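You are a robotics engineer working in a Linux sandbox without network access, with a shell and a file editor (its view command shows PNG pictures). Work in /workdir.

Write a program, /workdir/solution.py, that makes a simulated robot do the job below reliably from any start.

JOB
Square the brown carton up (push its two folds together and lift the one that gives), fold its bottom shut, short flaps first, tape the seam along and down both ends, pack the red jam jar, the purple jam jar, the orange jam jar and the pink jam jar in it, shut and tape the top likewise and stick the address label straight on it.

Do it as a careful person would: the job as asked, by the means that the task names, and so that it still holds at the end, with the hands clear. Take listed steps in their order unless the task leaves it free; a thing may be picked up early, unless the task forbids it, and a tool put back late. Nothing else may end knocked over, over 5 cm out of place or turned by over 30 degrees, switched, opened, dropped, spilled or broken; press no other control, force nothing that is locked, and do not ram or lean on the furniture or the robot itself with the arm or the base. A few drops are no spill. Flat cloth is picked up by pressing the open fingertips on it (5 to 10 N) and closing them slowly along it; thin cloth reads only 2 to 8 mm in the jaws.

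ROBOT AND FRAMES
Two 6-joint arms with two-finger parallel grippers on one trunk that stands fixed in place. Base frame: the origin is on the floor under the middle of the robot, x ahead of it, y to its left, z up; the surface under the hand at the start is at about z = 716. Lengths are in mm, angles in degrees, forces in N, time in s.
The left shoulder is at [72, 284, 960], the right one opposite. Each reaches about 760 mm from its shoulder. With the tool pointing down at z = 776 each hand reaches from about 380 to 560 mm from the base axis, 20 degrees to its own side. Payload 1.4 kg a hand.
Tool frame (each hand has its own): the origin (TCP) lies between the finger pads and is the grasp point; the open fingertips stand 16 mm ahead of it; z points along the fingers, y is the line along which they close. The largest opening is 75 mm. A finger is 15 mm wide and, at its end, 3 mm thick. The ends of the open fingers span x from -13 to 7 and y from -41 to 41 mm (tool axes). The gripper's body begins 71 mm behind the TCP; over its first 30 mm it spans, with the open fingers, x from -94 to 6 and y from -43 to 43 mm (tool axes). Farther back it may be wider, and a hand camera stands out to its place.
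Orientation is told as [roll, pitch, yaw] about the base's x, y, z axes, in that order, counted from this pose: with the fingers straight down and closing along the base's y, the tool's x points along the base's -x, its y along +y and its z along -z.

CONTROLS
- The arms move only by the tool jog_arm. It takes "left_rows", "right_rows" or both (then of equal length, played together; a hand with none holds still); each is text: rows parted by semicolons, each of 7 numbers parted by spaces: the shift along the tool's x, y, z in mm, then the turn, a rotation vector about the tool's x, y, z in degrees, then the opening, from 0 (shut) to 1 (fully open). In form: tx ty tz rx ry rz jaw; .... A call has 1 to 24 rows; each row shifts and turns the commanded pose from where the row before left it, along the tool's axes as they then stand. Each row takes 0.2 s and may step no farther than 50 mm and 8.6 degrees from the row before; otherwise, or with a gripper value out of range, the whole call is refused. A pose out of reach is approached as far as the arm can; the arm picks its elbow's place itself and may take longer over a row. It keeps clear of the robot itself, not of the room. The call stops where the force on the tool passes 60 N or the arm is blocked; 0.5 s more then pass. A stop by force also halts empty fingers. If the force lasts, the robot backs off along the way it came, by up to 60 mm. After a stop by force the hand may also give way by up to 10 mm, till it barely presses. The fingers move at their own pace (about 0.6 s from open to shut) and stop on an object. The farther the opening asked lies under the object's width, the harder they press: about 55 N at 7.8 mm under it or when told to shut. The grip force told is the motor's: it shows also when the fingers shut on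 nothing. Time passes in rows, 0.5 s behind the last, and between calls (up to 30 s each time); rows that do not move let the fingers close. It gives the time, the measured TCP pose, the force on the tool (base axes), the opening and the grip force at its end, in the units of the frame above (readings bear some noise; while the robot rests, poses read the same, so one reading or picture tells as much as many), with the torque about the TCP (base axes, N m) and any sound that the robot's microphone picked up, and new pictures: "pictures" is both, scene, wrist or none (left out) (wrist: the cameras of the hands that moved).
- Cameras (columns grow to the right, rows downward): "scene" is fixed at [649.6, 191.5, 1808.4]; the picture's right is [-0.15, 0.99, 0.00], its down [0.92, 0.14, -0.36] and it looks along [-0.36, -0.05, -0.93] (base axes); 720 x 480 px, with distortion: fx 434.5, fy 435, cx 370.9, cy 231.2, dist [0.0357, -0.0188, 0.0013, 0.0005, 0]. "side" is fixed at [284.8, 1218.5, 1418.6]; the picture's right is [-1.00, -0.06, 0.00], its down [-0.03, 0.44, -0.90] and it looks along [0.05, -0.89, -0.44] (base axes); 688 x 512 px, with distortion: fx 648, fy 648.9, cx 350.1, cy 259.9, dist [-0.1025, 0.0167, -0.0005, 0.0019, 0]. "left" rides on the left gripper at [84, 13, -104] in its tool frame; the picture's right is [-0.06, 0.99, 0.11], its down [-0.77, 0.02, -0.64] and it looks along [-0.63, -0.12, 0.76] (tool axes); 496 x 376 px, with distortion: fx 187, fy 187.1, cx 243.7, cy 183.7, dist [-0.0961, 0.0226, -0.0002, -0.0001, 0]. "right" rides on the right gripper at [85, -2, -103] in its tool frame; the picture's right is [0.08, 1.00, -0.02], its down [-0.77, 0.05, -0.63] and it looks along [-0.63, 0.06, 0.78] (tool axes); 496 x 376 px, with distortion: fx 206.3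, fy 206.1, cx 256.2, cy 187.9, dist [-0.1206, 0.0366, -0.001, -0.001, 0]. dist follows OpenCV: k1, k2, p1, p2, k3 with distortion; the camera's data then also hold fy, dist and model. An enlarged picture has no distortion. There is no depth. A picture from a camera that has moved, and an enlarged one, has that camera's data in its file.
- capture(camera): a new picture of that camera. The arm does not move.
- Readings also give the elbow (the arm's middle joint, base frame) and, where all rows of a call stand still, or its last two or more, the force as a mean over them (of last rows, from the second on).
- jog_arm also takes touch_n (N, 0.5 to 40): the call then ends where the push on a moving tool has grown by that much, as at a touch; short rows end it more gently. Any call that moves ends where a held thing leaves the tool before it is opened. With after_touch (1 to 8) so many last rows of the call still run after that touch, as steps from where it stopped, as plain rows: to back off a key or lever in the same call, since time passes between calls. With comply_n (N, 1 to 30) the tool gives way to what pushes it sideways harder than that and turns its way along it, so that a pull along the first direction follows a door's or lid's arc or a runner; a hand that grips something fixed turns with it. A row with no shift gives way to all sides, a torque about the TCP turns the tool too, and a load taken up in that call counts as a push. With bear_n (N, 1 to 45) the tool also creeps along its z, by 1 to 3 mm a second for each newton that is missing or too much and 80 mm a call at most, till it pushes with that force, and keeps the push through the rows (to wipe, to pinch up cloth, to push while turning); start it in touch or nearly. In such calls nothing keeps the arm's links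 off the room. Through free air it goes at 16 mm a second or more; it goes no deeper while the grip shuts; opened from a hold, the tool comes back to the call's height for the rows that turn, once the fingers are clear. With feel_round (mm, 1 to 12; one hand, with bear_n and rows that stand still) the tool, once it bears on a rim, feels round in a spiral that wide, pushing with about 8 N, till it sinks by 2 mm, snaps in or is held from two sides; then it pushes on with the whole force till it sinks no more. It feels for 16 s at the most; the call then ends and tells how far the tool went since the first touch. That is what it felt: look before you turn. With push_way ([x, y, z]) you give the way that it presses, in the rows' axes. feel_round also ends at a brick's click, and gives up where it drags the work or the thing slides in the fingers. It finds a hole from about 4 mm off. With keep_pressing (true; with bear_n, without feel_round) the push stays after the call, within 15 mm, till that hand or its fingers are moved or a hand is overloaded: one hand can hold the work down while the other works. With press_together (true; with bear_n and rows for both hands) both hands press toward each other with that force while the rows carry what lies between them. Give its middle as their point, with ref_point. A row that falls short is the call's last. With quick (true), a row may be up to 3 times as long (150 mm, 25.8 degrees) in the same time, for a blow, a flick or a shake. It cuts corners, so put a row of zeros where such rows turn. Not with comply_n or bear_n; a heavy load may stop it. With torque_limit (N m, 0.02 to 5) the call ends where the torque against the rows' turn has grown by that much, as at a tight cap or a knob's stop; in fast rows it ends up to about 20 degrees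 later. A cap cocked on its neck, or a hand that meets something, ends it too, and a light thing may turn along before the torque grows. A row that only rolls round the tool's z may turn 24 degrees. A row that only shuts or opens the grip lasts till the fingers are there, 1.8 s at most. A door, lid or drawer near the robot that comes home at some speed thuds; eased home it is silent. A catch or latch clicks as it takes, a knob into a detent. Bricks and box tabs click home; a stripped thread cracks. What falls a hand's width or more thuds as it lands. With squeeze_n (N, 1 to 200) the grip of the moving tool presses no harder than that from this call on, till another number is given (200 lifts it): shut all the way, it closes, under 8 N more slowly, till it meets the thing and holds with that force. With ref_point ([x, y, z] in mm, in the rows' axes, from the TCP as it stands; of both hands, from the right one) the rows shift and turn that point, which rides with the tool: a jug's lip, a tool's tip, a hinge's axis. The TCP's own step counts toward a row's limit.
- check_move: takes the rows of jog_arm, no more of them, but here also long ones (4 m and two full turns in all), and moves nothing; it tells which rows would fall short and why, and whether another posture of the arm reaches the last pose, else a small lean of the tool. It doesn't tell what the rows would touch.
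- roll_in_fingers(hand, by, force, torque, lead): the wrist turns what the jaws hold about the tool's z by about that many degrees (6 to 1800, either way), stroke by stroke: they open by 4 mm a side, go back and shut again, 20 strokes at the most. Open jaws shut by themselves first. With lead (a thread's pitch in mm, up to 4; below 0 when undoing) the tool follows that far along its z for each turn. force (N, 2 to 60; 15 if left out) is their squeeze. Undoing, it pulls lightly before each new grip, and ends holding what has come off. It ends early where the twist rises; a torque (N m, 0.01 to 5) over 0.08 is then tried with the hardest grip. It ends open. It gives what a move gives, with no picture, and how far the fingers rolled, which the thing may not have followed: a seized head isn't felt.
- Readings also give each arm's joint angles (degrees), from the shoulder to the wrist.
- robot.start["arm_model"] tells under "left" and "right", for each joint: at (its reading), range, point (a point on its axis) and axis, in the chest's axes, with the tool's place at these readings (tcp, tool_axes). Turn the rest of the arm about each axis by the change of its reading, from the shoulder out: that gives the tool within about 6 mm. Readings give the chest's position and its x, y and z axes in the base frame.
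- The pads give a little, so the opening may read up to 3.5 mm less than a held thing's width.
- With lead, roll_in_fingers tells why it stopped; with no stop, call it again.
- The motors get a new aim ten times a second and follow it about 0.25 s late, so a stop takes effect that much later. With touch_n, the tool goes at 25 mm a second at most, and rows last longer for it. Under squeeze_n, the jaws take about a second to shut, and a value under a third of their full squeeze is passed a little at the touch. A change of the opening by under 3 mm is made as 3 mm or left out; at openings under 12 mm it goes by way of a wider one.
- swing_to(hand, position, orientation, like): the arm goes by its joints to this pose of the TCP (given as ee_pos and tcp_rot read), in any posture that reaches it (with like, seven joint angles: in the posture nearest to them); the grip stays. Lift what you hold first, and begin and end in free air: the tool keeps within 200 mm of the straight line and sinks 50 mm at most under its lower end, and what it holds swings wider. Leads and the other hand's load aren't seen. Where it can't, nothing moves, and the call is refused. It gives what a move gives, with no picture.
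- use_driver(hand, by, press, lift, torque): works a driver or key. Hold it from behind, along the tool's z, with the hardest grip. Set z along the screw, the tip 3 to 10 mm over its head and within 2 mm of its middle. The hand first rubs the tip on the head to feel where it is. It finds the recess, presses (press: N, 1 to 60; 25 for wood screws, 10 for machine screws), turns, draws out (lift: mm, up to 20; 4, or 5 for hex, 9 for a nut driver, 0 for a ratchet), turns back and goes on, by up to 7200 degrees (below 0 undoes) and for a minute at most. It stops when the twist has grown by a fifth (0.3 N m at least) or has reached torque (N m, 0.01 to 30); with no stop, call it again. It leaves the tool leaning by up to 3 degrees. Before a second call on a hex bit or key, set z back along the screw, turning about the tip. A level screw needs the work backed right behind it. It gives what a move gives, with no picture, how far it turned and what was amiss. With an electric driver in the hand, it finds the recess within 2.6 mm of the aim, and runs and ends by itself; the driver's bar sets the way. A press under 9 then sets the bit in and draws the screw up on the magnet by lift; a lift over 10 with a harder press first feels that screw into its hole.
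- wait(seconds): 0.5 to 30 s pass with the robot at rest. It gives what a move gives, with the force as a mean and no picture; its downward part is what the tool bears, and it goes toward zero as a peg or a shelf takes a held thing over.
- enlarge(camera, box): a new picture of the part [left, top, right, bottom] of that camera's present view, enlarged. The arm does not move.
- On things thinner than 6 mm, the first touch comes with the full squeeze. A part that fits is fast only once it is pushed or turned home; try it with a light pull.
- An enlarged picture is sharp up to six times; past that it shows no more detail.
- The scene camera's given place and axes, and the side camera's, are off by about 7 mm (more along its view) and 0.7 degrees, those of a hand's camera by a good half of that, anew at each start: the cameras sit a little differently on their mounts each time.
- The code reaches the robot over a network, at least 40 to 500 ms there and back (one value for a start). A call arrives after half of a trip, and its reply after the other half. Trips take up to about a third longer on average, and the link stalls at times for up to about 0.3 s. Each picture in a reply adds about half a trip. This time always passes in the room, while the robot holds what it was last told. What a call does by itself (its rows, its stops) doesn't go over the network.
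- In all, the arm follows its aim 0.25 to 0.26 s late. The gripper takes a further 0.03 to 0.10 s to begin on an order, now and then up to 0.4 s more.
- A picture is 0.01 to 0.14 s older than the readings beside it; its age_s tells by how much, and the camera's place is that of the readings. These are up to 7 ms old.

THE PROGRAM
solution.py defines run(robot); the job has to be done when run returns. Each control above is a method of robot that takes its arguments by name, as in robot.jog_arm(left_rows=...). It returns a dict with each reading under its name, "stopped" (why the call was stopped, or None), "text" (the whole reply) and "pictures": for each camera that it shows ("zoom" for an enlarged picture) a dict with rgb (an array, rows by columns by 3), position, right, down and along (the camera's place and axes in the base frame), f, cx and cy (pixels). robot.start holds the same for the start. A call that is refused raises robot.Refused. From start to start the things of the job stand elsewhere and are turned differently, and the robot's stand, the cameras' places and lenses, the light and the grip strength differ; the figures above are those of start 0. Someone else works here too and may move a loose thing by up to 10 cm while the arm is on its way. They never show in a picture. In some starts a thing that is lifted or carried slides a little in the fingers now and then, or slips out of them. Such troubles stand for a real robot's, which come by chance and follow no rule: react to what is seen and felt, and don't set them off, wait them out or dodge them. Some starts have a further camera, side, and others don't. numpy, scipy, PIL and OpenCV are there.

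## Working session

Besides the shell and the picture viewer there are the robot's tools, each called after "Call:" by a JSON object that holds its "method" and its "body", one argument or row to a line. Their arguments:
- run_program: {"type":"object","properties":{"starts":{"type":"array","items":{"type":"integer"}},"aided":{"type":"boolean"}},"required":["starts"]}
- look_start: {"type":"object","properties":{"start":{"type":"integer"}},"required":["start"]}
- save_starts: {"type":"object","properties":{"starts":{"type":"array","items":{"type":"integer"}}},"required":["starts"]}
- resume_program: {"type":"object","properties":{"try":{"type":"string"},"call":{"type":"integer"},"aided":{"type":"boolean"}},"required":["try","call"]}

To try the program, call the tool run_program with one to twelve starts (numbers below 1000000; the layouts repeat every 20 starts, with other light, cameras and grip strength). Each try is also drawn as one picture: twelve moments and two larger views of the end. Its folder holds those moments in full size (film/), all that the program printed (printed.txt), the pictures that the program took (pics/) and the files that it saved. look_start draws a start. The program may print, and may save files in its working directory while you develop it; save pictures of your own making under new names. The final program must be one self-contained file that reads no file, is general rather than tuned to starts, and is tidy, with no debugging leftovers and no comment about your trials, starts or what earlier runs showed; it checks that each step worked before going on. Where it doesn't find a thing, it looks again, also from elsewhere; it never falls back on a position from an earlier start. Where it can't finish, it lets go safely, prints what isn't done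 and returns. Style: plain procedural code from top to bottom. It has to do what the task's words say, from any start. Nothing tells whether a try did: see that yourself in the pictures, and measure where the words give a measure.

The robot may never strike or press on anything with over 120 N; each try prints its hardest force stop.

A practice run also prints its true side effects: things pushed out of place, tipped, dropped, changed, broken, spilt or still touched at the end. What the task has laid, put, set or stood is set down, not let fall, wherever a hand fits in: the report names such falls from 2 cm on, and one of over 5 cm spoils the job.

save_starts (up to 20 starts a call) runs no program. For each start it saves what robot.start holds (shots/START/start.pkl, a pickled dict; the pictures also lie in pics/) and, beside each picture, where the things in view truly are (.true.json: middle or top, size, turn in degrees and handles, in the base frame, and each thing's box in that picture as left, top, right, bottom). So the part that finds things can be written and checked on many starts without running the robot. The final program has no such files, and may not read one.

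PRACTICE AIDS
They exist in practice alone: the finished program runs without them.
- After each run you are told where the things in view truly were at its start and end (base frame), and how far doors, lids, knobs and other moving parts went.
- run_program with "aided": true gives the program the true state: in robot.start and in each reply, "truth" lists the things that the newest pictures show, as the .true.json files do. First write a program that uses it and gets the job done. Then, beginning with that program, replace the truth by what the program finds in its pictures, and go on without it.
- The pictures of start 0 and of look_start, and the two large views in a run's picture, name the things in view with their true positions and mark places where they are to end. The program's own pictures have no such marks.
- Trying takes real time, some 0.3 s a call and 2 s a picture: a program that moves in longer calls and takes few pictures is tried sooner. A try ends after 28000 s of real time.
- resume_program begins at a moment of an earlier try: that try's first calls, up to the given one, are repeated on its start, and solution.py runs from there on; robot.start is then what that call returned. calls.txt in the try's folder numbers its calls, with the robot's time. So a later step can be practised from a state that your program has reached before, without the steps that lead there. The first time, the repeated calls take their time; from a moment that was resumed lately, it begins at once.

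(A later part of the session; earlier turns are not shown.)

```bash
cd /workdir && cat src/f_square.py src/h_tape.py
```

```text
# ---------------------------------------------------------------- keeping track of the carton

def note_carton(numbers):
    S["carton"], S["things"]["carton"] = numbers, list(zip(*carton_slabs(numbers)))


def relocated(view, numbers):
    """The carton's numbers after a search for its shape all round the place where it was."""
    seen, found = from_above(view, card), []
    for turned in range(-40, 41, 8):
        trial = numbers + turned * np.eye(15)[YAW]
        inside = distance_inside(covered(view, carton_slabs(trial), 0))
        weights = np.where(inside > 0, np.where(inside < 20, 1, 0.4), -1.0 * (inside > -20)).astype(np.float32)
        _, score, _, (j, i) = cv2.minMaxLoc(cv2.matchTemplate(np.pad(seen, 45), weights, cv2.TM_CCORR))
        trial[:2] += vec(i - 45, j - 45) * CELL * (view["eye"][2] - numbers[2]) / (view["eye"][2] - S["table"])
        found.append((score, *trial))
    return vec(*max(found)[1:])


def see_carton(robot, doubt, cameras=(), free=HANDS, others=()):
    """Measures the carton's numbers that are in doubt, starting from the known ones and from other guesses.
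    If it is not plain to see, the free hands make way and look as well."""
    for _ in range(2):
        middle = carton_slabs(S["carton"])[0].mean(axis=0)
        views = [look(robot, "scene", middle, 300)] + [look(robot, camera) for camera in cameras]
        fits = [fit(views, brown, carton_slabs, guess, doubt, (24, 14, 8, 5, 4)) for guess in (S["carton"], *others)]
        if fits[0][2] < 0.8:
            fits.append(fit(views, brown, carton_slabs, relocated(views[0], S["carton"]), doubt, (24, 14, 8, 5, 4)))
        numbers, cover, share = max(fits, key=lambda found: found[2])
        tell_carton(views, numbers, doubt, cover, [f[2] for f in fits])  #DEV
        if share > 0.55 and cover[0, 0] + cover[1, 1] < 16:
            return note_carton(numbers)
        cameras = free
        swing(robot, **{hand: watching(hand, middle) for hand in free})
    raise Trouble("the carton was not found")


def see_lying(robot):
    """The frame of the carton that lies on its front wall."""
    see_carton(robot, vec(20, 20, 0, 8, 0, 0, 20 * (S["carton"][SKEW] > 5), 0, 2, 10, 2, 0, 2, 2, 2))
    return lying(carton_place(), 0)


def carton_place():
    return S["carton"][[0, 1, YAW]]


# ---------------------------------------------------------------- squaring up

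NEAR_PAD = vec(0, 37.5, 6)


def face_holder(force):
    return [hold("left", vec(75, 25, 9), lean(X, 40, -Y - X), 0.0, -UP * force)]


def flap_lifter(angle, force):
    """The open right hand with its near pad against the edge of the upper layer's long flap."""
    inward, onward = vec(0, cos(angle), -sin(angle)), vec(0, sin(angle), cos(angle))
    push = force * (inward * np.interp(angle, (10, 45), (1, 0.1)) + onward * np.interp(angle, (0, 4, 25), (-0.4, 0.4, 1.7)))
    return [hold("right", vec(160, -HALF_HIGH, 9.5) - FLAP * inward, lean(Y, 14 + angle / 3, X), 1.0, push, NEAR_PAD)]


def layer_holder(x, force):
    return [hold("left", vec(x, -111, CARD), axes(vec(0.4, 0.68, -1), 0.15 * Y - X), 0.0, -UP * force)]


def fold_pusher(angle):
    push = vec(-np.interp(angle, (10, 45), (11, 6)), 0, np.interp(angle, (2, 14, 40), (0, 2, 0)))
    return [hold("right", vec(100 + 150 * cos(angle), -100, 150 * sin(angle) - 5), lean(-X, 15, -Y), 0.0, push)]


def wall_pusher(angle, force):
    part = np.interp(angle, (40, 90), (0, 1))
    point = 100 * X + (150 - 20 * part) * vec(cos(angle), 0, sin(angle)) - (1 - part) * vec(5, 0, 12) - 15 * Y
    push = force * (part * vec(-sin(angle), 0, cos(angle)) - 1.5 * (1 - part) * X)
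    return [hold("right", point, lean(-X, 36, 0.5 * X - Y), 0.0, push)]


def squaring_place(places):
    """The best of some places for squaring the flat carton up, and the room there."""
    bulk = grid(np.linspace(-100, 250, 9), np.linspace(-124, 124, 7), [15], [0])
    bulk = np.vstack([bulk * (1, 1, 0.3, 1), *[grid([-103 - rise], np.linspace(-120, 120, 7), [rise], [-8]) for rise in (30, 58, 80, 106)]])
    stages = [face_holder(20) + shifted(flap_lifter(0, 0), -12 * Y), face_holder(20) + flap_lifter(70, 0),
              layer_holder(78, 22) + shifted(fold_pusher(2), 16 * X), fold_pusher(75), layer_holder(30, 22)]
    return best_place(places, bulk, stages, ("carton",), norm((places - carton_place()) * (1, 1, 3)) / 60)


def drag_flat(robot):
    """Slides the flat carton under two fingertips to where both hands can work on it."""
    def fingers(place, down=0.0, onward=vec(0, 0, 0), up=0.0):
        points, ahead = placed(np.array([place, place + onward / 10]), np.array([(-70, 25, 8, 0), (215, 25, 8, 0)]))[..., :3]
        lengths = norm(ahead - points)[:, None] + 0.2
        pushes = down * (0.4 + lengths / lengths.max()) * (0.66 * (ahead - points) / lengths - UP)
        return [tip(hand, point + UP * up, outward(hand, point), 0.0, push) for hand, point, push in zip(HANDS, points, pushes)]

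    goal, most = squaring_place(grid(np.arange(420, 540, 10), np.arange(-90, 240, 10), np.arange(-110, -69, 5)))
    log("flat goal", fm(goal), round(most))  #DEV
    for _ in range(4):
        if squaring_place(carton_place()[None])[1] > min(most - 5, 15):
            return
        swing(robot, *fingers(carton_place(), up=60))
        see_lying(robot)
        start = carton_place()
        stages = [fingers(start, up=30), fingers(start), fingers(start, 4)]
        stages += [fingers(place, 6, goal - start) for place in np.linspace(start, goal, 6)]
        move(robot, *map(list, zip(*stages, fingers(goal, 4), fingers(goal), fingers(goal, up=60))), step=10)
        note_carton(np.r_[goal[:2], S["carton"][2], goal[2], S["carton"][TIP:]])
        see_lying(robot)


def open_folds(robot):
    """Bends up a flap of the upper layer, pins the lower layer there, and pushes the far fold in and up."""
    beside = shifted(flap_lifter(0, 0), -12 * Y)
    hover = shifted(face_holder(0) + beside, 45 * UP)
    frame = approach(robot, lying(carton_place(), 0), hover, see_lying)
    work(robot, frame, hover, face_holder(0) + beside, face_holder(20) + beside)
    work(robot, frame, flap_lifter(0, 0), *[flap_lifter(angle, 4) for angle in (0, *sweep(4, 66))], step=7, or_less=True)
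    peek(robot, "lifted")  #DEV
    work(robot, frame, face_holder(20) + flap_lifter(52, 0), face_holder(0) + shifted(flap_lifter(45, 0), vec(0, -15, 15)),
         shifted(face_holder(0) + flap_lifter(45, 0), vec(0, 0, 70)))
    S["carton"][BOTTOM][2] = -34
    beside = shifted(fold_pusher(2), 16 * X)
    hover = shifted(layer_holder(78, 0), 0, 50) + shifted(beside, 45 * UP)
    frame = approach(robot, see_lying(robot), hover, see_lying)
    work(robot, frame, hover, layer_holder(78, 0) + beside, layer_holder(78, 22) + shifted(fold_pusher(2), -3 * UP))
    peek(robot, "pinned")  #DEV
    work(robot, frame, *map(fold_pusher, sweep(2, 75)), step=7)
    peek(robot, "opened")  #DEV
    work(robot, frame, layer_holder(78, 22) + shifted(fold_pusher(65), 70 * X), layer_holder(78, 0), shifted(layer_holder(78, 0), 0, 50))
    S["carton"][SKEW] = 28


def set_creases(robot):
    """Pushes the half-open carton far over and holds it there, so that it springs back to square."""
    skew = S["carton"][SKEW]
    beside = shifted(wall_pusher(skew, 0), 35 * X)
    hover = shifted(layer_holder(30, 0), 0, 50) + shifted(beside, 30 * UP)
    frame = approach(robot, lying(carton_place(), 0), hover, see_lying)
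    work(robot, frame, hover, layer_holder(30, 0) + beside, layer_holder(30, 22) + wall_pusher(skew, 0))
    work(robot, frame, *[wall_pusher(angle, 4) for angle in sweep(skew, 140)])
    peek(robot, "over")  #DEV
    robot.wait(seconds=25)
    work(robot, frame, *[wall_pusher(angle, 2) for angle in sweep(132, 84)], shifted(wall_pusher(75, 0), 60 * X))
    work(robot, frame, layer_holder(30, 0), shifted(layer_holder(30, 0), 0, 50))
    S["carton"][SKEW] = 88


def square_up(robot):
    for _ in range(8):
        see_lying(robot)
        if S["carton"][SKEW] > 78:
            return
        if S["carton"][SKEW] > 17:
            set_creases(robot)
        else:
            drag_flat(robot)
            open_folds(robot)
    raise Trouble("the carton does not stay square")


# ---------------------------------------------------------------- the tape gun

def gun_grasp(for_taping, jaw):
    """The left hand on the gun's handle. For taping it has to sit the other way round, for which the gun must lie across the arm's way."""
    point, R = (vec(-44, -17, -3), lean(X, 8, X)) if for_taping else (vec(-44, -17, 5), lean(X, 3, -X))
    return [hold("left", point, R, jaw, at=0 * X)]


def gun_in_hand(for_taping):
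    """The gun's frame in the tool's axes, as a grasp should leave it."""
    _, point, R, *_ = gun_grasp(for_taping, 0.0)[0]
    return -point @ R, R.T


def see_gun(robot):
    S["gun"] = search(robot, "tape gun", find_gun, "left")
    S["things"]["gun"] = gun_boxes(S["gun"])
    return lying(S["gun"], GUN_HEIGHT)


def slide_gun(robot, by):
    """Slides the gun under a fingertip on its hub, for places where the robot's beam is in the way of a grasp."""
    def finger(along=0.0, down=0.0, onward=0.0):
        middle, A = lying(S["gun"], GUN_HEIGHT)
        point = middle + A @ HUB + 26 * UP + by * along - 12 * unit(by)
        return [hold("left", point, outward("left", point), 0.0, unit(by) * onward - UP * down)]

    reach(robot, ROOM, shifted(finger(), 70 * UP))
    see_gun(robot)
    reach(robot, ROOM, shifted(finger(), 70 * UP))
    work(robot, ROOM, shifted(finger(), 30 * UP), finger(), finger(0, 20), finger(0, 20, 12), finger(1, 20, 12), finger(1, 15), finger(1),
         shifted(finger(1), 70 * UP), step=9)
    peek_gun(robot, "slid")  #DEV
    see_gun(robot)


def short_of_room(place):
    """How much farther out than at a place the gun has to lie for the hand to get round its handle."""
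    return next((out for out in range(0, 100, 5) if ease(moved(lying(place + out * X, GUN_HEIGHT), gun_grasp(False, 1.0)), S["things"]) > 8), 0)


def take_gun(robot, for_taping):
    if not for_taping and short_of_room(S["gun"]):
        slide_gun(robot, (short_of_room(S["gun"]) + 15) * X)
    around = gun_grasp(for_taping, 1.0)
    frame = approach(robot, lying(S["gun"], GUN_HEIGHT), shifted(around, 75 * UP), see_gun)
    work(robot, frame, shifted(around, 50 * UP), around)
    grip(robot, 0.0)
    if not 12 < opening("left") < 32:
        raise Trouble("the tape gun was missed")
    S["in hand"] = origin, A = gun_in_hand(for_taping)
    S["things"].pop("gun")
    take_up(frame, gun_grasp(for_taping, 0.0), np.column_stack([origin + GUN_BALLS[:, :3] @ A.T, GUN_BALLS[:, 3]]), 4, origin + A @ vec(16, -15, 0))
    work(robot, frame, shifted(gun_grasp(for_taping, 0.0), 40 * UP))
    peek_gun(robot, "taken")  #DEV


def lay_gun(robot, for_taping, place):
    frame = lying(place, GUN_HEIGHT)
    reach(robot, frame, shifted(gun_grasp(for_taping, 0.0), 40 * UP), step=22)
    work(robot, frame, gun_grasp(for_taping, 0.0), step=8)
    let_loose("left")
    work(robot, frame, gun_grasp(for_taping, 0.0))
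    grip(robot, 0.8)
    work(robot, frame, shifted(gun_grasp(for_taping, 0.8), 75 * UP))
    S["gun"], S["things"]["gun"] = place, gun_boxes(place)
    peek_gun(robot, "laid")  #DEV


def roller_hold(x, z, slant, push=0 * X, y=0.0):
    """The gun with its roller at a place over the seam, its nose slanting down and back."""
    origin, A = S["in hand"]
    nose, back = -vec(cos(slant), 0, sin(slant)), vec(-sin(slant), 0, cos(slant))
    return [hold("left", vec(x, y, z), np.column_stack([nose, back, np.cross(nose, back)]) @ A.T, 0.0, vec(*push), origin + A @ (ROLLER + vec(0, -2.5, 2)))]


def tape_ran():
    """Whether tape was heard to come off the roll, and not to part, since this was last asked."""
    heard, S["heard"] = S["heard"], []
    return "rip" in heard and "snap" not in heard


def tape_near_half(robot, frame):
    """Rolls the tape up the near wall and on to the middle of the seam. Gives the carton's frame as the roller felt it, and whether the tape ran."""
    home_in(robot, frame, roller_hold(-100, 90, 82, y=70) + roller_hold(-135, 75, 82, y=35), step=15)
    home_in(robot, frame, roller_hold(-135, 7, 82))
    frame = home_in(robot, frame, roller_hold(-115.5, 7, 82, (5, 0, 0)), X)
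    peek_gun(robot, "press", frame)  #DEV
    S["heard"].clear()
    home_in(robot, frame, roller_hold(-115.5, 42, 82, (5, 0, 1)) + roller_hold(-112, 60, 82, (3, 0, 0.5)) + roller_hold(-90, 66, 82), step=6)
    on_wall = tape_ran()
    frame = home_in(robot, frame, roller_hold(-87, 62, 82, (0.5, 0, -6)) + roller_hold(-25, 62, 76, (0.5, 0, -6)), UP, step=6)
    peek_gun(robot, "half", frame)  #DEV
    return frame, on_wall and tape_ran()


def tape_far_half(robot, frame):
    """Rolls the tape on to the seam's end and down the far wall, and tips the gun till its blade cuts. Tells whether it did."""
    frame = home_in(robot, frame, roller_hold(30, 62, 65, (0.5, 0, -6)) + roller_hold(55, 62, 50, (0.5, 0, -6)), UP, degrees=3)
    home_in(robot, frame, roller_hold(88, 62, 32, (0, 0, -5)) + roller_hold(108, 62, 30, (0, 0, -2)) + roller_hold(124, 56, 30) + roller_hold(124, 40, 30), degrees=3)
    on_top = tape_ran()
    frame = home_in(robot, frame, roller_hold(115.5, 39, 32, (-5, 0, -1)), X)
    peek_gun(robot, "wall", frame)  #DEV
    round_edge = tape_ran()
    home_in(robot, frame, roller_hold(115.5, 10, 32, (-5, 0, -1)))
    whole = on_top and round_edge and tape_ran()
    for slant in (50, 56, 62, 68):
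        if "snap" not in S["heard"]:
            work(robot, frame, roller_hold(115.5, 12, slant, (-5, 0, -1)), step=8, degrees=3)
    peek_gun(robot, "cut", frame)  #DEV
    work(robot, frame, roller_hold(115.5, 12, 50), roller_hold(140, 15, 45), roller_hold(140, 100, 45), step=8)
    return whole and "snap" in S["heard"]


def tape_seam(robot):
    """Lays one strip of tape up the near wall, along the seam and down the far wall. The right hand holds the carton and makes way for it."""
    holding, beside = seam_holder(0), side_holder(0)
    for off in (0, -6, 6, 0):
        middle, A = see_standing(robot, (), ("left",))
        take_gun(robot, True)
        reach(robot, (middle, A), roller_hold(-60, 100, 78, y=170), step=25)
        frame, ran = tape_near_half(robot, (middle + off * A[:, 1], A))
        if ran and holding is not beside:
            work(robot, (middle, A), holding, shifted(holding, vec(8, -10, 15)), shifted(beside, vec(20, 0, 15)), beside, side_holder(14), step=8)
            holding = beside
        if ran:
            ran = tape_far_half(robot, frame)
            work(robot, frame, roller_hold(20, 150, 60, y=170), step=25)
        else:
            work(robot, frame, roller_hold(-25, 62, 76), roller_hold(-25, 100, 90), roller_hold(-60, 100, 78, y=170))
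        lay_gun(robot, True, S["park"])
        if ran:
            return work(robot, frame, beside, shifted(beside, vec(0, -50, 70)))
    raise Trouble("the tape did not run from end to end")


# ---------------------------------------------------------------- turning the carton over

def wall_clamp(x, z, squeeze, out=0.0, bearing=0.0):
    """Fingertips on both long walls, between which the carton can swing."""
    return opposed(hold("left", vec(x, 78.5 + out, z), lean(vec(0.3, -1, 0), 48, -X), 0.0, UP * bearing),
                   hold("right", vec(x, -78.5 - out, z), lean(vec(0.3, 1, 0), 48, -X), 0.0, UP * bearing), squeeze)


def turn_over(robot):
    """Lifts the carton by two points under its middle of mass, so that its bottom swings down, and sets it down on that."""
    frame = approach(robot, carton_frame(), wall_clamp(-25, 90, 0, 40), see_standing)
    goal = lying(S["spot"], 0)
    work(robot, frame, wall_clamp(-25, -60, 0, 30), wall_clamp(-25, -60, 0), wall_clamp(-25, -60, 5), step=10)
    work(robot, goal, wall_clamp(-45, 190, 5, 0, 0.5), step=10)
    robot.wait(seconds=3)
    work(robot, goal, wall_clamp(-45, 165, 5), wall_clamp(-10, 140, 5), wall_clamp(25, 106, 5), step=6)
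    work(robot, goal, wall_clamp(25, 110, 0), wall_clamp(25, 115, 0, 35), wall_clamp(25, 230, 0, 45))
    note_carton(resting(lying(S["spot"], ON_BOTTOM)[0], (S["spot"][2], 90, 0), 90, 90, np.zeros(4)))
    watch_carton(robot)
    frame, feeler = see_standing(robot), [hold("right", (ON_FLAPS - 18) * UP, lean(X, 10, -X))]
    reach(robot, frame, shifted(feeler, 60 * UP))
    work(robot, frame, feeler, step=8)
    shut = lag_of(frame, *feeler)[2] < -11
    log("feeler", fm(lag_of(frame, *feeler)))  #DEV
    work(robot, frame, shifted(feeler, 60 * UP))
    if shut:
        note_carton(resting(frame[0] + (ON_FLAPS - ON_BOTTOM) * UP, (S["carton"][YAW], 90, 0), 90, 0, np.full(4, 90)))
        raise Trouble("the carton has not turned over")


# ---------------------------------------------------------------- where to work

def work_spot():
    """Where on the table the standing carton can be folded, taped and turned over."""
    S["in hand"] = gun_in_hand(True)
    stages = [[far_pinch(0.7)], shifted([near_folder(0, 0)], -30 * X), shifted([left_folder(0, 0)], 30 * Y), shifted(right_bender(0, 0.6), 0, 30),
              right_bender(46, 0.0), [both_holder(5), near_folder(90, 6, 28)], [left_folder(90, 11), right_folder(90, 9)], seam_holder(16), side_holder(14)]
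    stages += [roller_hold(*at) for at in ((-130, 75, 82, 0 * X, 35), (-125, 5, 82), (-20, 62, 76), (128, 62, 30), (128, -3, 32), (115, -3, 54))]
    stages = [moved((height * UP, np.eye(3)), stage) for height in (ON_FLAPS, ON_BOTTOM) for stage in stages]
    bulk = grid(np.linspace(-104, 104, 5), np.linspace(-79, 79, 4), (0, 60, 170), [10])
    places = grid(np.arange(380, 480, 10), np.arange(-130, 170, 10), np.arange(16, 50, 4))
    return best_place(places, bulk, stages, ("carton",), norm((places - (425, -40, 28)) * (1, 0.4, 3)) / 10)


def gun_park():
    """Where the gun can lie across the left arm's way, clear of the work."""
    bulk = np.vstack([GUN_BALLS + (0, 0, GUN_HEIGHT, 0), [(*point, 0) for point in (HUB, ROLLER, vec(-10, -15, 0))]])
    stages = [shifted(gun_grasp(for_taping, 0.8), height * UP) for for_taping in (False, True) for height in (GUN_HEIGHT, 100)]
    places = grid(np.arange(200, 620, 16), np.arange(100, 640, 16), np.r_[-132:-30:8, 40:140:8])
    return best_place(places, bulk, stages, ("gun",), norm(places - S["gun"]) / 40)
```

```bash
cd /workdir && cat src/g_fold.py src/i_pack.py
```

```text
# ---------------------------------------------------------------- standing the carton up

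# A standing carton's frame lies at its middle, with x along the seam, away from the robot. The flaps that are up count as the top ones.
ON_FLAPS, ON_BOTTOM, HALF_BULK = HALF_HIGH + FLAP, HALF_HIGH + CARD, vec(104, 79, 125)


def resting(middle, turned, skew, below, above):
    """The numbers of a carton with its middle at a place."""
    numbers = np.r_[0, 0, 0, turned, skew, np.full(4, below), above]
    numbers[PLACE] = middle - carton_slabs(numbers)[0][:4].mean(axis=0)
    return numbers


def carton_frame():
    return carton_slabs(S["carton"])[0][:4].mean(axis=0), about(2, S["carton"][YAW])


def see_standing(robot, cameras=HANDS, free=None, others=()):
    taped = S["carton"][BOTTOM][0] > 45
    doubt = np.r_[20, 20, 1.0 * taped, 10, 1.5 * taped, 0, 1 if taped else 12, np.zeros(4), np.full(4, 4)]
    see_carton(robot, doubt, cameras, cameras if free is None else free, others)
    return carton_frame()


def watch_carton(robot, hands=HANDS):
    swing(robot, **{hand: watching(hand, carton_frame()[0]) for hand in hands})


def flap_pinch(hand, end, slant, jaw, askew=0.0, skew=90.0):
    """A hand's fingers astride the upright short flap at the far (1) or the near (-1) end, slanting in from the hand's side."""
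    side, A = (1 if hand == "left" else -1), about(2, 90 - skew)
    point = end * HALF_LONG * X + side * 15 * A[:, 1] + 102 * UP
    return [hold(hand, point, A @ about(1, askew) @ lean(-side * Y, slant, side * Y), jaw, at=0 * X)]


def pinch_flap(robot, hand):
    grip(robot, **{hand: 0.0})
    if opening(hand) < 1.0:
        raise Trouble("the flap was missed")


SLANTS = (52, 60, 44, 68, 36)


def uprighting(hand):
    """The frames through which the carton goes from lying to standing, told by the short wall that a hand holds."""
    wall, W, _ = (part[3 if hand == "left" else 1] for part in carton_slabs(S["carton"]))
    B = np.column_stack([W[:, 2], -W[:, 0], -W[:, 1]])
    goal, E = lying(S["spot"] - (0, 0, 10), ON_FLAPS)
    frames = [(wall + HALF_LONG * B[:, 0], B)]
    for part in np.linspace(0, 1, 13):
        A = from_rotvec(rotvec(E @ B.T) * part) @ B
        middle = wall + (goal - HALF_LONG * E[:, 0] - wall) * part + HALF_LONG * A[:, 0]
        middle[2] = S["table"] + np.interp(part, (0, 0.5, 1), (8, 25, 16)) + np.abs(A[2]) @ HALF_BULK
        frames.append((middle, A))
    return frames + [(middle - 14 * UP, A)]


def stand_up(robot):
    """Takes the squared carton by a bottom flap and stands it on its top flaps."""
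    def merit(option):
        hand, slant, askew = option
        holds = [moved(frame, flap_pinch(hand, -1, slant, 0.8, askew))[0] for frame in uprighting(hand)[::2]]
        return min(ease(holds), 20) - askew / 3

    hand, slant, askew = max([(hand, slant, askew) for hand in HANDS[::-1] for slant in SLANTS for askew in range(0, 30, 5)], key=merit)
    log("pinch", hand, slant, askew, round(merit((hand, slant, askew)) + askew / 3))  #DEV
    around, pinch = (flap_pinch(hand, -1, slant, jaw, askew) for jaw in (0.8, 0.0))
    swing(robot, **{other(hand): aside(other(hand))})
    approach(robot, uprighting(hand)[0], shifted(around, 0, 70), lambda robot: see_lying(robot) and uprighting(hand)[0])
    frames = uprighting(hand)
    work(robot, frames[0], shifted(around, 0, 70), around)
    pinch_flap(robot, hand)
    peek(robot, "pinched")  #DEV
    work(robot, ROOM, *[moved(frame, pinch) for frame in frames[1:]], step=15)
    peek(robot, "stood")  #DEV
    grip(robot, **{hand: 0.8})
    work(robot, frames[-1], shifted(around, 30 * UP, 45))
    side = 1 if hand == "left" else -1
    note_carton(resting(lying(S["spot"], ON_FLAPS)[0], (S["spot"][2] - 10 - 12 * side, 90, 0), 90 - 12 * side, 0, -15 * vec(1 + side, 0, 1 - side, 0)))


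def set_right(robot):
    """Takes the open carton by both short flaps and stands it square on the spot where it is worked on."""
    for _ in range(4):
        watch_carton(robot)
        frame, skew = see_standing(robot), S["carton"][SKEW]
        goal = lying(S["spot"], frame[0][2] - S["table"])
        if norm(frame[0] - goal[0]) < 16 and abs(S["carton"][YAW] - S["spot"][2]) < 5 and abs(skew - 90) < 3:
            return
        grasps = [(hand, end, easiest(SLANTS, lambda slant: [moved(at, flap_pinch(hand, end, slant, 0.8, 0, skew)) for at in (frame, goal)]))
                  for hand, end in zip(HANDS, (1, -1))]

        def pinches(jaw, skew):
            return sum((flap_pinch(*grasp, jaw, 0, skew) for grasp in grasps), [])

        frame = approach(robot, frame, shifted(pinches(0.8, skew), 35 * UP, 45), see_standing)
        work(robot, frame, pinches(0.8, skew))
        grip(robot, 0.0, 0.0)
        peek(robot, "both")  #DEV
        work(robot, ROOM, moved(frame, shifted(pinches(0.0, skew), 10 * UP)), moved(goal, shifted(pinches(0.0, 90 - 0.8 * (skew - 90)), 10 * UP)),
             moved(goal, shifted(pinches(0.0, 90), 10 * UP) + pinches(0.0, 90)), degrees=4)
        peek(robot, "trued")  #DEV
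        grip(robot, 0.6, 0.6)
        work(robot, goal, shifted(pinches(0.6, 90), 35 * UP, 45))
        note_carton(resting(goal[0], (S["spot"][2], 90, 0), 90, S["carton"][BOTTOM][0], S["carton"][TOP]))
    raise Trouble("the carton does not stand square")


# ---------------------------------------------------------------- folding

LEFT, FAR, RIGHT, NEAR = range(4)
SHORT_HINGE = 44.4
ELASTIC = 14.0      # degrees that a flap folds before its crease yields


def flap_push(hand, hinge, out, angle, radius, R, force, jaw=0.0, at=FINGERTIP):
    """A finger on the outside of a flap that is folded in by an angle."""
    along, normal = UP * cos(angle) - out * sin(angle), out * cos(angle) + UP * sin(angle)
    return hold(hand, hinge + along * radius + normal * 3 + UP * 2 * sin(angle), R, jaw, -force * normal, at)


def pushing(one, push):
    return (*one[:4], push, one[5])


def far_pinch(jaw, force=0.0):
    return hold("left", vec(HALF_LONG, 10, SHORT_HINGE + 58), lean(-Y, 28, Y), jaw, -UP * force)


def near_folder(angle, force, radius=66):
    return flap_push("right", vec(-HALF_LONG, -14, SHORT_HINGE), -X, angle, radius, lean(vec(1, 0.4, 0), 35, -Y), force)


def far_folder(angle, force, radius=66):
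    """The open left hand with one finger on the far short flap, bearing down so that the carton does not tip."""
    one = flap_push("left", vec(HALF_LONG, 10, SHORT_HINGE), X, angle, radius, lean(-Y, 28, Y), force, 1.0, vec(0, 40, 16))
    return pushing(one, one[4] - UP * 0.3 * force * cos(angle))


def both_holder(force):
    """The open left hand with a finger on each short flap."""
    return hold("left", vec(0, 10, SHORT_HINGE + 2), lean(-Y, 28, Y), 1.0, -UP * force)


def right_bender(angle, jaw, force=0.0):
    """The right hand's fingers astride the near end of the right long flap, turning with it."""
    A = about(0, -angle)
    return [hold("right", vec(-77, -HALF_SHORT, HALF_HIGH) + 54 * A[:, 2], A @ lean(X, 60, -X), jaw, -UP * force, 0 * X)]


def right_folder(angle, force, radius=62, x=0.0):
    way = vec(0.21, 1, 0)
    return flap_push("right", vec(x, -HALF_SHORT, HALF_HIGH), -Y, angle, radius, lean(way, 39, way), force)


def left_folder(angle, force):
    return flap_push("left", vec(0, HALF_SHORT, HALF_HIGH), Y, angle, np.interp(angle, (-30, 10, 35, 90), (57, 64, 64, 56)), lean(-Y, 37, -X), force)


def seam_holder(force, angle=90.0):
    """The right hand's fingers over the edge of the right long flap; when it is shut, they lie across the seam."""
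    return [right_folder(angle, force, 87, 30)]


def side_holder(force):
    return [right_folder(90, force, 27)]


def sprung(angles):
    """Where flaps come to rest after they have been folded to some angles."""
    return np.minimum(angles, np.maximum(0.7 * (angles - ELASTIC), 0))


def flap(which):
    return S["carton"][TOP][which]


def note_flap(which, angle):
    S["carton"][TOP][which] = angle
    note_carton(S["carton"])


def fold(robot, frame, anchor, folder, which, goal, force):
    """Folds a flap to an angle while the other hand holds the carton, pushing harder or softer as the flap lags or leads."""
    def pair(angle):
        pusher = folder(angle, np.interp(angle, (rest, yielding), (0, force)))
        return opposed(anchor, pushing(pusher, pusher[4] * UP), max(pusher[4] @ inward, 0))

    upright, shut, rest, yielding = folder(0, 0)[1], folder(90, 0)[1], flap(which), max(flap(which), 0) / 0.7 + ELASTIC
    inward, hinge = unit((shut - upright) * (1, 1, 0)), vec(*upright[:2], shut[2])
    angles = [rest] + [angle for angle in (24, 58) if yielding < angle < goal] + [goal]
    for first, last in zip(angles, angles[1:]):
        way = sweep(first, last, 4)
        for _ in range(4):
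            work(robot, frame, *map(pair, way))
            finger = upright - lag_of(frame, folder(0, 0)) + lag_of(frame, anchor) * (1, 1, 0) - hinge
            lag = last - atan(finger @ inward, finger[2])
            tell_fold(robot, frame, pair(last)[::-1], last, force, lag)  #DEV
            force, way = np.clip(force + lag * (0.08 + 0.12 * sin(last) ** 2), 2, 10), [last]
            if lag < 9:
                break
        if not -22 < lag < 16:
            raise Trouble("the flap does not fold")
        note_flap(which, last - lag)


def crease_near_flap(robot):
    """Holds the carton by the far short flap, folds the near one and lets both go."""
    ready = [far_pinch(0.7)] + shifted([near_folder(flap(NEAR), 0)], -30 * X)
    frame = approach(robot, carton_frame(), shifted(ready, 55 * UP), see_standing)
    work(robot, frame, ready)
    pinch_flap(robot, "left")
    fold(robot, frame, far_pinch(0.0, 6), near_folder, NEAR, 92, 5)
    work(robot, frame, [near_folder(80, 1), near_folder(65, 0)], shifted([near_folder(55, 0)], vec(-6, 0, 8)), [far_pinch(0.0)], step=8)
    grip(robot, 1.0)
    note_flap(NEAR, sprung(flap(NEAR)))


def fold_short_flaps(robot):
    """Holds the carton by the near short flap and folds the far one. The open left hand is left holding both down."""
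    ready = shifted([far_folder(flap(FAR), 0)], 10 * X) + shifted([near_folder(60, 0, 28)], vec(-6, 0, 8))
    if flap(NEAR) < 40:
        crease_near_flap(robot)
    else:
        approach(robot, carton_frame(), shifted(ready, 70 * UP), see_standing)
    frame, radius = carton_frame(), 62
    work(robot, frame, ready, [near_folder(65, 0, 28), near_folder(75, 3, 28), near_folder(90, 6, 28)], step=8)
    peek(robot, "near")  #DEV
    note_flap(NEAR, 90)
    fold(robot, frame, near_folder(90, 6, 28), far_folder, FAR, 90, 4.5)
    for _ in range(4):
        frame = see_standing(robot, ())
        log("off", round(lag_of(frame, both_holder(0))[0]))  #DEV
        if abs(lag_of(frame, both_holder(0))[0]) < 6.5:
            break
        work(robot, frame, [far_folder(angle, 0) for angle in (80, 60, 45)], [far_folder(angle, max(angle - 55, 0) / 10, radius) for angle in sweep(45, 90)])
        radius -= lag_of(frame, both_holder(0))[0]
    else:
        raise Trouble("the fingers do not come down on both short flaps")
    work(robot, frame, [both_holder(4), both_holder(6), near_folder(90, 2, 28), near_folder(90, 0, 28)], shifted([near_folder(90, 0, 28)], vec(-45, 0, 110)))
    peek(robot, "short")  #DEV


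def bend_long_flap(robot, frame):
    """Breaks the right long flap's stiff crease by turning it between the fingers, which does not shove the carton."""
    reach(robot, frame, shifted(right_bender(flap(RIGHT), 0.6), 0, 60))
    work(robot, frame, right_bender(flap(RIGHT), 0.6))
    pinch_flap(robot, "right")
    work(robot, frame, *[right_bender(angle, 0.0, 5) for angle in sweep(flap(RIGHT), 46)], right_bender(26, 0.0), degrees=4)
    grip(robot, right=0.5)
    work(robot, frame, shifted(right_bender(26, 0.5), 0, 60))
    note_flap(RIGHT, sprung(46))
    peek(robot, "bent")  #DEV


def trap_short_flaps(robot):
    """Folds the right long flap over the short ones while the left hand draws out from under it."""
    frame = see_standing(robot, ("right",))
    if flap(RIGHT) < 16:
        bend_long_flap(robot, frame)
    reach(robot, frame, shifted([right_folder(flap(RIGHT), 0)], vec(0, -30, 30)))
    work(robot, frame, shifted([right_folder(flap(RIGHT), 0)], -15 * Y))
    holding = shifted([both_holder(0)], -lag_of(frame, both_holder(0)) * X)
    fold(robot, frame, pushing(*holding, -6.5 * UP), right_folder, RIGHT, 56, 4)
    work(robot, frame, shifted(holding, vec(0, 22, 54)), shifted(holding, vec(0, 60, 120)), shifted([left_folder(flap(LEFT), 0)], vec(0, 30, 60)),
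         [pushing(right_folder(angle, 0), -6 * UP) for angle in (58, 68, 90)], step=15)
    peek(robot, "out")  #DEV


def fold_flaps(robot):
    """Folds the short flaps, and the long ones over them. The right hand is left holding the seam shut."""
    if flap(RIGHT) < 40:
        fold_short_flaps(robot)
        trap_short_flaps(robot)
    else:
        approach(robot, carton_frame(), shifted([left_folder(flap(LEFT), 0), right_folder(45, 0)], 25 * UP, 45), see_standing)
        work(robot, carton_frame(), [pushing(right_folder(angle, 0), (45 - angle) / 8 * UP) for angle in sweep(45, 90)])
    frame = carton_frame()
    note_flap(RIGHT, 90)
    work(robot, frame, shifted([left_folder(flap(LEFT), 0)], 25 * Y), [right_folder(90, 14)])
    fold(robot, frame, right_folder(90, 14), left_folder, LEFT, 88, 6.5 if abs(flap(LEFT)) < 20 else 5)
    work(robot, frame, [left_folder(90, 11), right_folder(90, 9)])
    note_flap(slice(4), 90)
    robot.wait(seconds=6)
    frame = see_standing(robot, ())
    work(robot, frame, *[shifted([right_folder(angle, 0)], UP * (90 - angle) / 3) for angle in (75, 60, 45)], shifted(seam_holder(0, 45), 8 * UP),
         *[seam_holder((angle - 50) / 8, angle) for angle in sweep(50, 90)], seam_holder(16))
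    if max(abs(lag_of(frame, one)[2]) for one in seam_holder(0) + [left_folder(90, 0)]) > 12:
        raise Trouble("the long flaps do not lie flat")
    work(robot, frame, [left_folder(90, 0)], shifted([left_folder(90, 0)], vec(0, 60, 70)), step=15)
    peek(robot, "held", ("scene", "left"))  #DEV


# ---------------------------------------------------------------- packing the jars

JAMS = {"red": (1.05, 0.2, -0.8), "purple": (0.4, -0.1, -0.9), "orange": (0.7, 0.85, -0.4), "pink": (0.85, -0.1, -0.3)}
SLOTS = {"red": (46, 36), "purple": (46, -36), "orange": (-46, 36), "pink": (-46, -36)}
ON_LID = vec(-2, 0, -3)


def jam_samples(view, lids, lid):
    """The colours that a picture shows of a jar's side, between its lid and its paper band."""
    toward = atan(*(view["eye"] - lid[:3])[1::-1]) + np.linspace(-45, 45, 9)
    points = lid[:3] + lid[3] * np.array([(1.08 * cos(angle), 1.08 * sin(angle), -down) for angle in toward for down in (0.75, 0.9, 1.05)])
    nearer = jar_boxes([one for one in lids if norm(one[:3] - view["eye"]) < norm(lid[:3] - view["eye"])])
    seen = in_sight(view, points) & ~pierced(view, points, joined(disc(lid[:3] - 10 * UP, lid[3] + 3), *[slab(*box) for box in nearer]))
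    return sample(view["hues"], project(view, points[None]))[0][seen]


def first_jar(robot, lids, colours):
    """The lid of the jar with the first of the colours."""
    views = []
    for count in (3, 6) if len(lids) > 1 else ():
        for q in survey_postures(robot, "right", np.array(lids)[:, :3] - 20 * UP, (0.5, 0.7), 260, count):
            swing(robot, right=(*forward("right", q), 0.0))
            views.append(look(robot, "right"))
        samples = [np.vstack([jam_samples(view, lids, lid) for view in views]) for lid in lids]
        if min(map(len, samples)) >= 12:
            seen, known = np.array([np.median(some, axis=0) for some in samples]), np.array([JAMS[colour] for colour in colours])
            log("jams", *[fm(lid[:2]) + fm(x * 100) + str(len(k)) for lid, x, k in zip(lids, seen, samples)], fm(sorted((seen[list(order)] * known).sum() for order in itertools.permutations(range(len(lids))))[-2:], 2))  #DEV
            return lids[max(itertools.permutations(range(len(lids))), key=lambda order: (seen[list(order)] * known).sum())[0]]
    if len(lids) > 1:
        raise Trouble("the jams' colours cannot be seen")
    return lids[0]


def jar_grasp(lid):
    """The tool's axes for taking a jar by its lid, as upright as the reach and the neighbours allow."""
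    def merit(option):
        R = about(2, option[0]) @ about(1, option[1]) @ about(0, option[2]) @ DOWN_POSE
        least = ease([hold("right", lid[:3] + UP * rise, R, 1.0, at=ON_LID) for rise in (0, 28)], ())
        return min(least, 16) + min(least, 24) / 4 - norm(option[1:]) / 2 - abs(wrap(option[0])) / 100, R

    best = max(grid(np.arange(-180, 180, 12), (0, 5, -5, 10, -10, 16, -16), (0, 6, -6)), key=lambda option: merit(option)[0])
    log("grasp", fm(best), "%.0f" % merit(best)[0])  #DEV
    return merit(best)[1]


def take_jar(robot, colours):
    """Takes the jar of the first of the colours that are left, and gives its height."""
    for _ in range(4):
        lids = see_jars(robot, overview(robot), len(colours))
        lid = first_jar(robot, lids, colours)
        others = jar_boxes([one for one in lids if one is not lid])
        S["things"]["jars"] = others
        R = jar_grasp(lid)
        S["things"]["jars"] = jar_boxes(lids)
        swing(robot, watching("left", carton_frame()[0], 40), tip("right", lid[:3] + 55 * UP, R, 1.0))
        again = find_lids(look(robot, "right"), lid, 45, lid[2] - S["table"], lid[3] + np.arange(-0.5, 2.1, 0.5))
        if again and norm(again[0][:2] - lid[:2]) < 12:
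            break
    else:
        raise Trouble("the jar does not stay in its place")
    height, around = JAR_SHAPE * lid[3], [hold("right", lid[:3], R, 1.0, at=ON_LID)]
    home_in(robot, ROOM, shifted(around, 28 * UP))
    work(robot, ROOM, around, step=8)
    grip(robot, right=0.0)
    peek_jars(robot, "gripped")  #DEV
    if abs(opening("right") - 2 * lid[3]) > 7:
        raise Trouble("the jar was missed")
    S["things"]["jars"] = others
    take_up(ROOM, [hold("right", lid[:3], R, at=ON_LID)], np.array([(*ON_LID - down * R[2], lid[3] + 4) for down in (22, height - 22)]), 1.4, -30 * R[2])
    work(robot, ROOM, [hold("right", lid[:3] + UP * rise, R, at=ON_LID) for rise in (28, 98)])
    return ON_LID - height * R[2]


def pack_jar(robot, colour):
    foot = take_jar(robot, list(JAMS)[list(JAMS).index(colour):])
    x, y = SLOTS[colour]

    def lowered(height, jaw=0.0):
        return [hold("right", vec(x, y, height + 2 * CARD - ON_BOTTOM), axes(-UP, y * Y), jaw, at=foot)]

    def locate(robot):
        return see_standing(robot, ("left",), free=())

    frame = approach(robot, locate(robot), lowered(192), locate)
    home_in(robot, frame, lowered(188))
    home_in(robot, frame, sum(map(lowered, np.linspace(165, 45, 5)), []), step=12)
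    work(robot, frame, lowered(20), lowered(-2), step=8)
    peek_jars(robot, "in", frame)  #DEV
    if opening("right") < 35:
        raise Trouble("the jar was lost")
    let_loose("right")
    work(robot, frame, lowered(0))
    jaw = (opening("right") + 14) / 75
    grip(robot, right=jaw)
    work(robot, frame, *[lowered(height, jaw) for height in np.linspace(25, 160, 6)], step=15)
    peek_jars(robot, "out", frame)  #DEV
    lid = frame[0] + frame[1] @ vec(x, y, 0), 30, norm(foot - ON_LID) + 2 * CARD
    search(robot, "packed jar", lambda _, view: find_lids(view, *lid) or None, "right", look(robot, "right"))
```

```bash
cd /workdir && cat src/j_label.py; cat dev/whole.txt; cat dev/dr; cat dev/rs; cat dev/l
```

```text
# ---------------------------------------------------------------- the label

# The label's frame lies at its middle, with x from its free end into the feeder.

def label_pinch(bearing, side, tilt, jaw):
    """The left hand's fingers over and under the label's free end, which they bend up by a tilt."""
    way, bend = vec(cos(bearing), sin(bearing), 0), about(1, tilt)
    point = bend @ vec(-5 - 9 * abs(way[1]), -18 * way[1], 0) - 34 * X
    return [hold("left", point, bend @ axes(way, side * np.cross(way, UP)), jaw, at=vec(-3, 0, 14))]


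def label_taking(bearing, side, tilt):
    """The pinch as it comes to the label, and as it peels it off."""
    around = label_pinch(bearing, side, tilt, 0.6)
    peeling = [shifted(label_pinch(bearing, side, max(tilt, least), 0.0), vec(x, 0, z))[0] for x, z, least in ((6, 45, 30), (25, 125, 45))]
    return shifted(around, 10 * UP, 35) + shifted(around, 0, 25) + around + peeling


def label_laying(bearing, side, tilt):
    """The pinch as it comes down with the label's hanging end first, and as it leaves."""
    pinch, freed = (label_pinch(bearing, side, tilt, jaw) for jaw in (0.0, 0.15))
    landing = [shifted(pinch, vec(x, 0, z))[0] for x, z in ((40, 115), (40, 72), (18, 48), (6, 24), (1, 7))]
    return landing + shifted(freed, 7 * UP, 30) + shifted(freed, 70 * UP, 35)


def label_presser(x, force):
    """The right hand's fingertips on the label, told in the carton's axes."""
    return [hold("right", vec(x, 20, ON_BOTTOM), lean(vec(0.6, 1, 0), 35, -X), 0.0, -UP * force)]


def label_spot(end):
    """Where the label goes, with its free end toward the robot (1) or away from it (-1)."""
    middle, A = carton_frame()
    return middle + A @ vec(0, 22, ON_BOTTOM), A * (end, end, 1)


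def see_label(robot):
    place = search(robot, "label", find_label, "left")
    if norm(place[:2] - carton_frame()[0][:2]) < 120:
        raise Trouble("the label is no longer on the feeder")
    S["label"], S["things"]["feeder"] = place, feeder_boxes(place)
    return lying(S["label"], FEEDER_HEIGHT)


def label_grasp():
    """The holds for taking and for laying the label that leave most room, and which way round it is laid."""
    def taking(bearing, side, tilt):
        holds = label_taking(bearing, side, tilt)
        return min(ease(moved(lying(S["label"], FEEDER_HEIGHT), holds), ("feeder",)), 20) - tilt / 4, holds, tilt

    def laying(bearing, side, tilt, end):
        holds = label_laying(bearing, side, tilt)
        pair = moved(label_spot(end), holds[-2:-1]) + moved(carton_frame(), label_presser(30 * end, 0))
        gap = balls_gap(*[balls(hand, joints(hand, point - R @ at, R)) for hand, point, R, _, _, at in pair])
        return min(ease(moved(label_spot(end), holds)), gap - 10, 20) - tilt / 4, holds, end, tilt

    options = [(max((taking(*grasp, tilt) for tilt in range(14, 70, 6)), key=lambda one: one[0]),
                max((laying(*grasp, *way) for way in grid((34, 42, 50, 58), (1, -1))), key=lambda one: one[0]), grasp)
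               for grasp in grid(np.arange(-60, 70, 10), (1, -1))]
    take, lay, grasp = max(options, key=lambda option: option[0][0] + option[1][0] - abs(option[2][0]) / 15)
    log("label grasp", fm(grasp), "take %d: %.0f" % (take[2], take[0] + take[2] / 4), "lay", fm(lay[2:]), "%.0f" % (lay[0] + lay[3] / 4))  #DEV
    return take[1], *lay[1:3]


def check_label(robot):
    view, (middle, A) = overview(robot), see_standing(robot, (), HANDS)
    peek_label(robot, "done", (middle, A))  #DEV
    place = search(robot, "label", lambda robot, view: find_label(robot, view, 2 * ON_BOTTOM), "left", view)
    corners = (placed(place, grid((-57, 57), (-38, 38), [0], [0]))[:, :3] - middle) @ A
    if (np.abs(corners) > HALF_BULK).any() or abs(wrap(place[2] - S["carton"][YAW], 180)) > 8:
        raise Trouble("the label is not straight on the carton")


def stick_label(robot):
    """Peels the label off by its free end, lays it along the seam and dabs it down."""
    watch_carton(robot)
    see_standing(robot)
    overview(robot)
    frame = see_label(robot)
    taking, laying, end = label_grasp()
    frame = approach(robot, frame, taking[:1], see_label)
    home_in(robot, frame, taking[1:2])
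    work(robot, frame, taking[2:3], step=8)
    grip(robot, 0.0)
    peek_label(robot, "shut")  #DEV
    work(robot, frame, taking[3:], step=5)
    peek_label(robot, "up")  #DEV
    _, _, R, *_, at = laying[0]
    take_up(frame, laying[-3:-2], np.array([(*at + middle @ R, 45) for middle in (vec(20, 0, -20), vec(40, 0, -55))]))
    frame = approach(robot, label_spot(end), laying[:1], lambda robot: see_standing(robot, ()) and label_spot(end))
    home_in(robot, frame, laying[:1])
    peek_label(robot, "over", frame)  #DEV
    work(robot, frame, laying[1:-2], step=6)
    let_loose("left")
    peek_label(robot, "laid", frame)  #DEV
    reach(robot, carton_frame(), shifted(label_presser(30 * end, 0), 50 * UP))
    work(robot, carton_frame(), label_presser(30 * end, 0), label_presser(30 * end, 6), step=8)
    grip(robot, 0.15)
    work(robot, frame, laying[-2:], step=6)
    peek_label(robot, "back", frame)  #DEV
    swing(robot, aside("left"))
    work(robot, carton_frame(), label_presser(30 * end, 0), shifted(label_presser(30 * end, 0), 20 * UP), step=8)
    for x in end * vec(50, 10, -15, -35, -50):
        hover = shifted(label_presser(x, 0), 20 * UP)
        work(robot, carton_frame(), hover, label_presser(x, 0), label_presser(x, 6), label_presser(x, 0), hover, step=8)
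    work(robot, carton_frame(), shifted(hover, 50 * UP))
    check_label(robot)
overview=lambda r: swing(r,aside("left"),aside("right"))
check_label=lambda r:None
tape_ran=lambda: S["heard"].append("snap") or True
tell_fold=peek; lag_of=lambda f,o: 0*X
def fold(robot,frame,anchor,folder,k,goal,force): work(robot,frame,*[[anchor,folder(a,2)] for a in sweep(flap(k),goal)]); note_flap(k,goal)
g,m=squaring_place(grid(np.arange(420, 540, 10), np.arange(-90, 240, 10), np.arange(-110, -69, 5)))
note_carton(np.r_[g[:2],S["carton"][2],g[2],0,0,90,0,0,-34,np.zeros(5)])
def gg(place,t):
    o=[]
    for up in (0,40,75):
        h,pt,R,j,_,at=moved(lying(place,GUN_HEIGHT+up),gun_grasp(t,1.0))[0]; o+=[min(box_gap(balls(h,joints(h,pt,R),1),*b) for b in S["things"]["carton"])]
    return "g%.0f"%min(o)
for st in (ready_gun,stand_up,shut_and_tape,turn_over,shut_and_tape,return_gun,stick_label):
    LOG.append('|'+st.__name__[:3])
    if st is ready_gun: LOG.append(gg(S["gun"],False))
    if st is return_gun: LOG.append(gg(S["gun's home"],False))
    st(robot)
    if st is stand_up: note_carton(resting(lying(S["spot"], ON_FLAPS)[0], (S["spot"][2], 90, 0), 90, 0, S["carton"][TOP]))
    if st is turn_over: S["things"].pop("jars")
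LOG[:]=[re.sub(r'\d+ / \d+ |!! |\[0\]|\[\d+\](?=pi)','',l) for l in LOG if not re.search(r"HANDS.* -(8|9|10|11|12)$|lean . ([89]|1[0-7])$|lag|label g|off|feeler",l)]
#!/bin/bash
cd /workdir
(python3 dev/dry2.py "$(cat $1)" "range(0,10)" > /tmp/o1 2>&1 &  python3 dev/dry2.py "$(cat $1)" "range(10,20)" > /tmp/o2 2>&1; wait); cat /tmp/o1 /tmp/o2 | cut -c1-${2:-400}
#!/bin/bash
# usage: rs "RUN/START@CALL ..." "statements"
cd /workdir
python3 - "$@" <<'P'
import sys
ms,st=sys.argv[1:3]
M=[]
for m in ms.split():
    r,c=m.replace("/","_start").split("@")
    clock=[float(l.split()[1]) for l in open(f"runs/{r}/calls.txt") if l.split()[0]==c][0]
    M.append((clock,r,int(c)))
body="\n".join("        "+l for l in st.split("\n"))
open('/tmp/drv.py','w').write(f'''

def run(robot):
    robot = begin(robot, min({M!r}, key=lambda m: abs(m[0] - robot.start["clock"]))[1:])
    try:
{body}
    except Trouble as t:
        log("TROUBLE", t, where(t))
    print("calls", DEV["n"], "real", round(time.time() - DEV["t0"]))
''')
print(M)
P
./mk dev/d2.py /tmp/drv.py
#!/bin/bash
# usage: l run from starts...
r=$1; f=$2; shift; shift
for s in "$@"; do echo "== $s"; awk -v f=$f '{n=substr($1,2)+0} n>=f' /workdir/runs/${r}_start$s/log.txt | grep -v -E "sight|calib|lid " | cut -c1-230 | sed 's/ t-\?0 r-\?0//g; s/-0\([,) ]\)/0\1/g; s/nan/_/g; s/ t90 r-\?0//'; done
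```

```bash
cd /workdir && cat dev/ed.py && cat dev/dry2.py | head -80
```

```text
import glob
def F(k): return glob.glob('/workdir/src/%s_*.py'%k)[0] if len(k)==1 else '/workdir/'+k
def rep(k,a,b,n=1):
    s=open(F(k)).read(); assert s.count(a)>=1 and (n==0 or s.count(a)==n),(k,a,s.count(a)); open(F(k),'w').write(s.replace(a,b))
def fn(k,name,text):
    "replace (or delete) a top-level function"
    import re
    s=open(F(k)).read(); m=re.search(r'^def %s\(.*?(?=^\S|\Z)'%name,s,re.S|re.M); assert m,name
    tail=s[m.end():]; body=text.strip('\n')
    open(F(k),'w').write((s[:m.start()]+(body+'\n\n\n' if body else '')+tail).rstrip('\n')+'\n')
exec(open('/workdir/dev/off.py').read())
def setup(s):
    R=Fake(s); S.clear(); S.update(pickle.load(open(f'/workdir/out/lay{s}.pkl','rb'))); S['load']={h:EMPTY for h in HANDS}; S['reading']=R.r; S['unsure']=set(); S['taken']={}
    S['sent']={h:motor_angles(h) for h in HANDS}; [take_aim(h,0) for h in HANDS]; note_carton(S['carton']); DEV['n']=0
    return Counting(R)
see_carton=lambda robot,*a,**k: note_carton(S['carton'])
peek=lambda *a:None
after_call=lambda r:None
exec(open('/workdir/dev/d2.py').read())
see_gun=lambda robot: lying(S['gun'],GUN_HEIGHT)
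peek_gun=peek_label=peek_jars=peek
see_label=lambda robot: lying(S["label"],75)
_op=opening
opening=lambda h: max(_op(h),20)
LOG=[]
def home_in(robot,frame,holds,touch=0,step=8.0,**o): work(robot,frame,holds,step=step,**o); return frame
log=lambda *a: LOG.append('[%d]'%DEV['n']+' '.join(map(str,a)).strip())
def show(place,holds,height=0):
    W=waypoints(lying(vec(*place),height),holds); Q={h:state_of(h,w[0]) for h,w in W.items()}; B={h:balls(h,q[:6],q[6]) for h,q in Q.items()}
    o=[]
    for h in B: 
        g=box_gap(B[h][:,None],*beam(h)); o+=[h[0],fm(Q[h][:6]),'beam %.0f:%d'%(g.min(),g.argmin())]
    if len(B)==2:
        g=norm(B['left'][:,None,:3]-B['right'][None,:,:3])-B['left'][:,None,3]-B['right'][None,:,3]; o+=['arms %.0f'%g.min(),np.array(np.unravel_index(g.argmin(),g.shape))]
    print(place,*o)
if __name__=='__main__':
  for s in eval(sys.argv[2]) if len(sys.argv)>2 else range(20):
    robot=setup(s); LOG.clear(); t=time.time()
    try: exec(sys.argv[1])
    except Exception as e:
        import traceback; LOG.append('TROUBLE %s %s'%(e,[(f.name,f.lineno) for f in traceback.extract_tb(e.__traceback__)[2:-1]]))
    print(s,'%.0fs'%(time.time()-t),*LOG)
```

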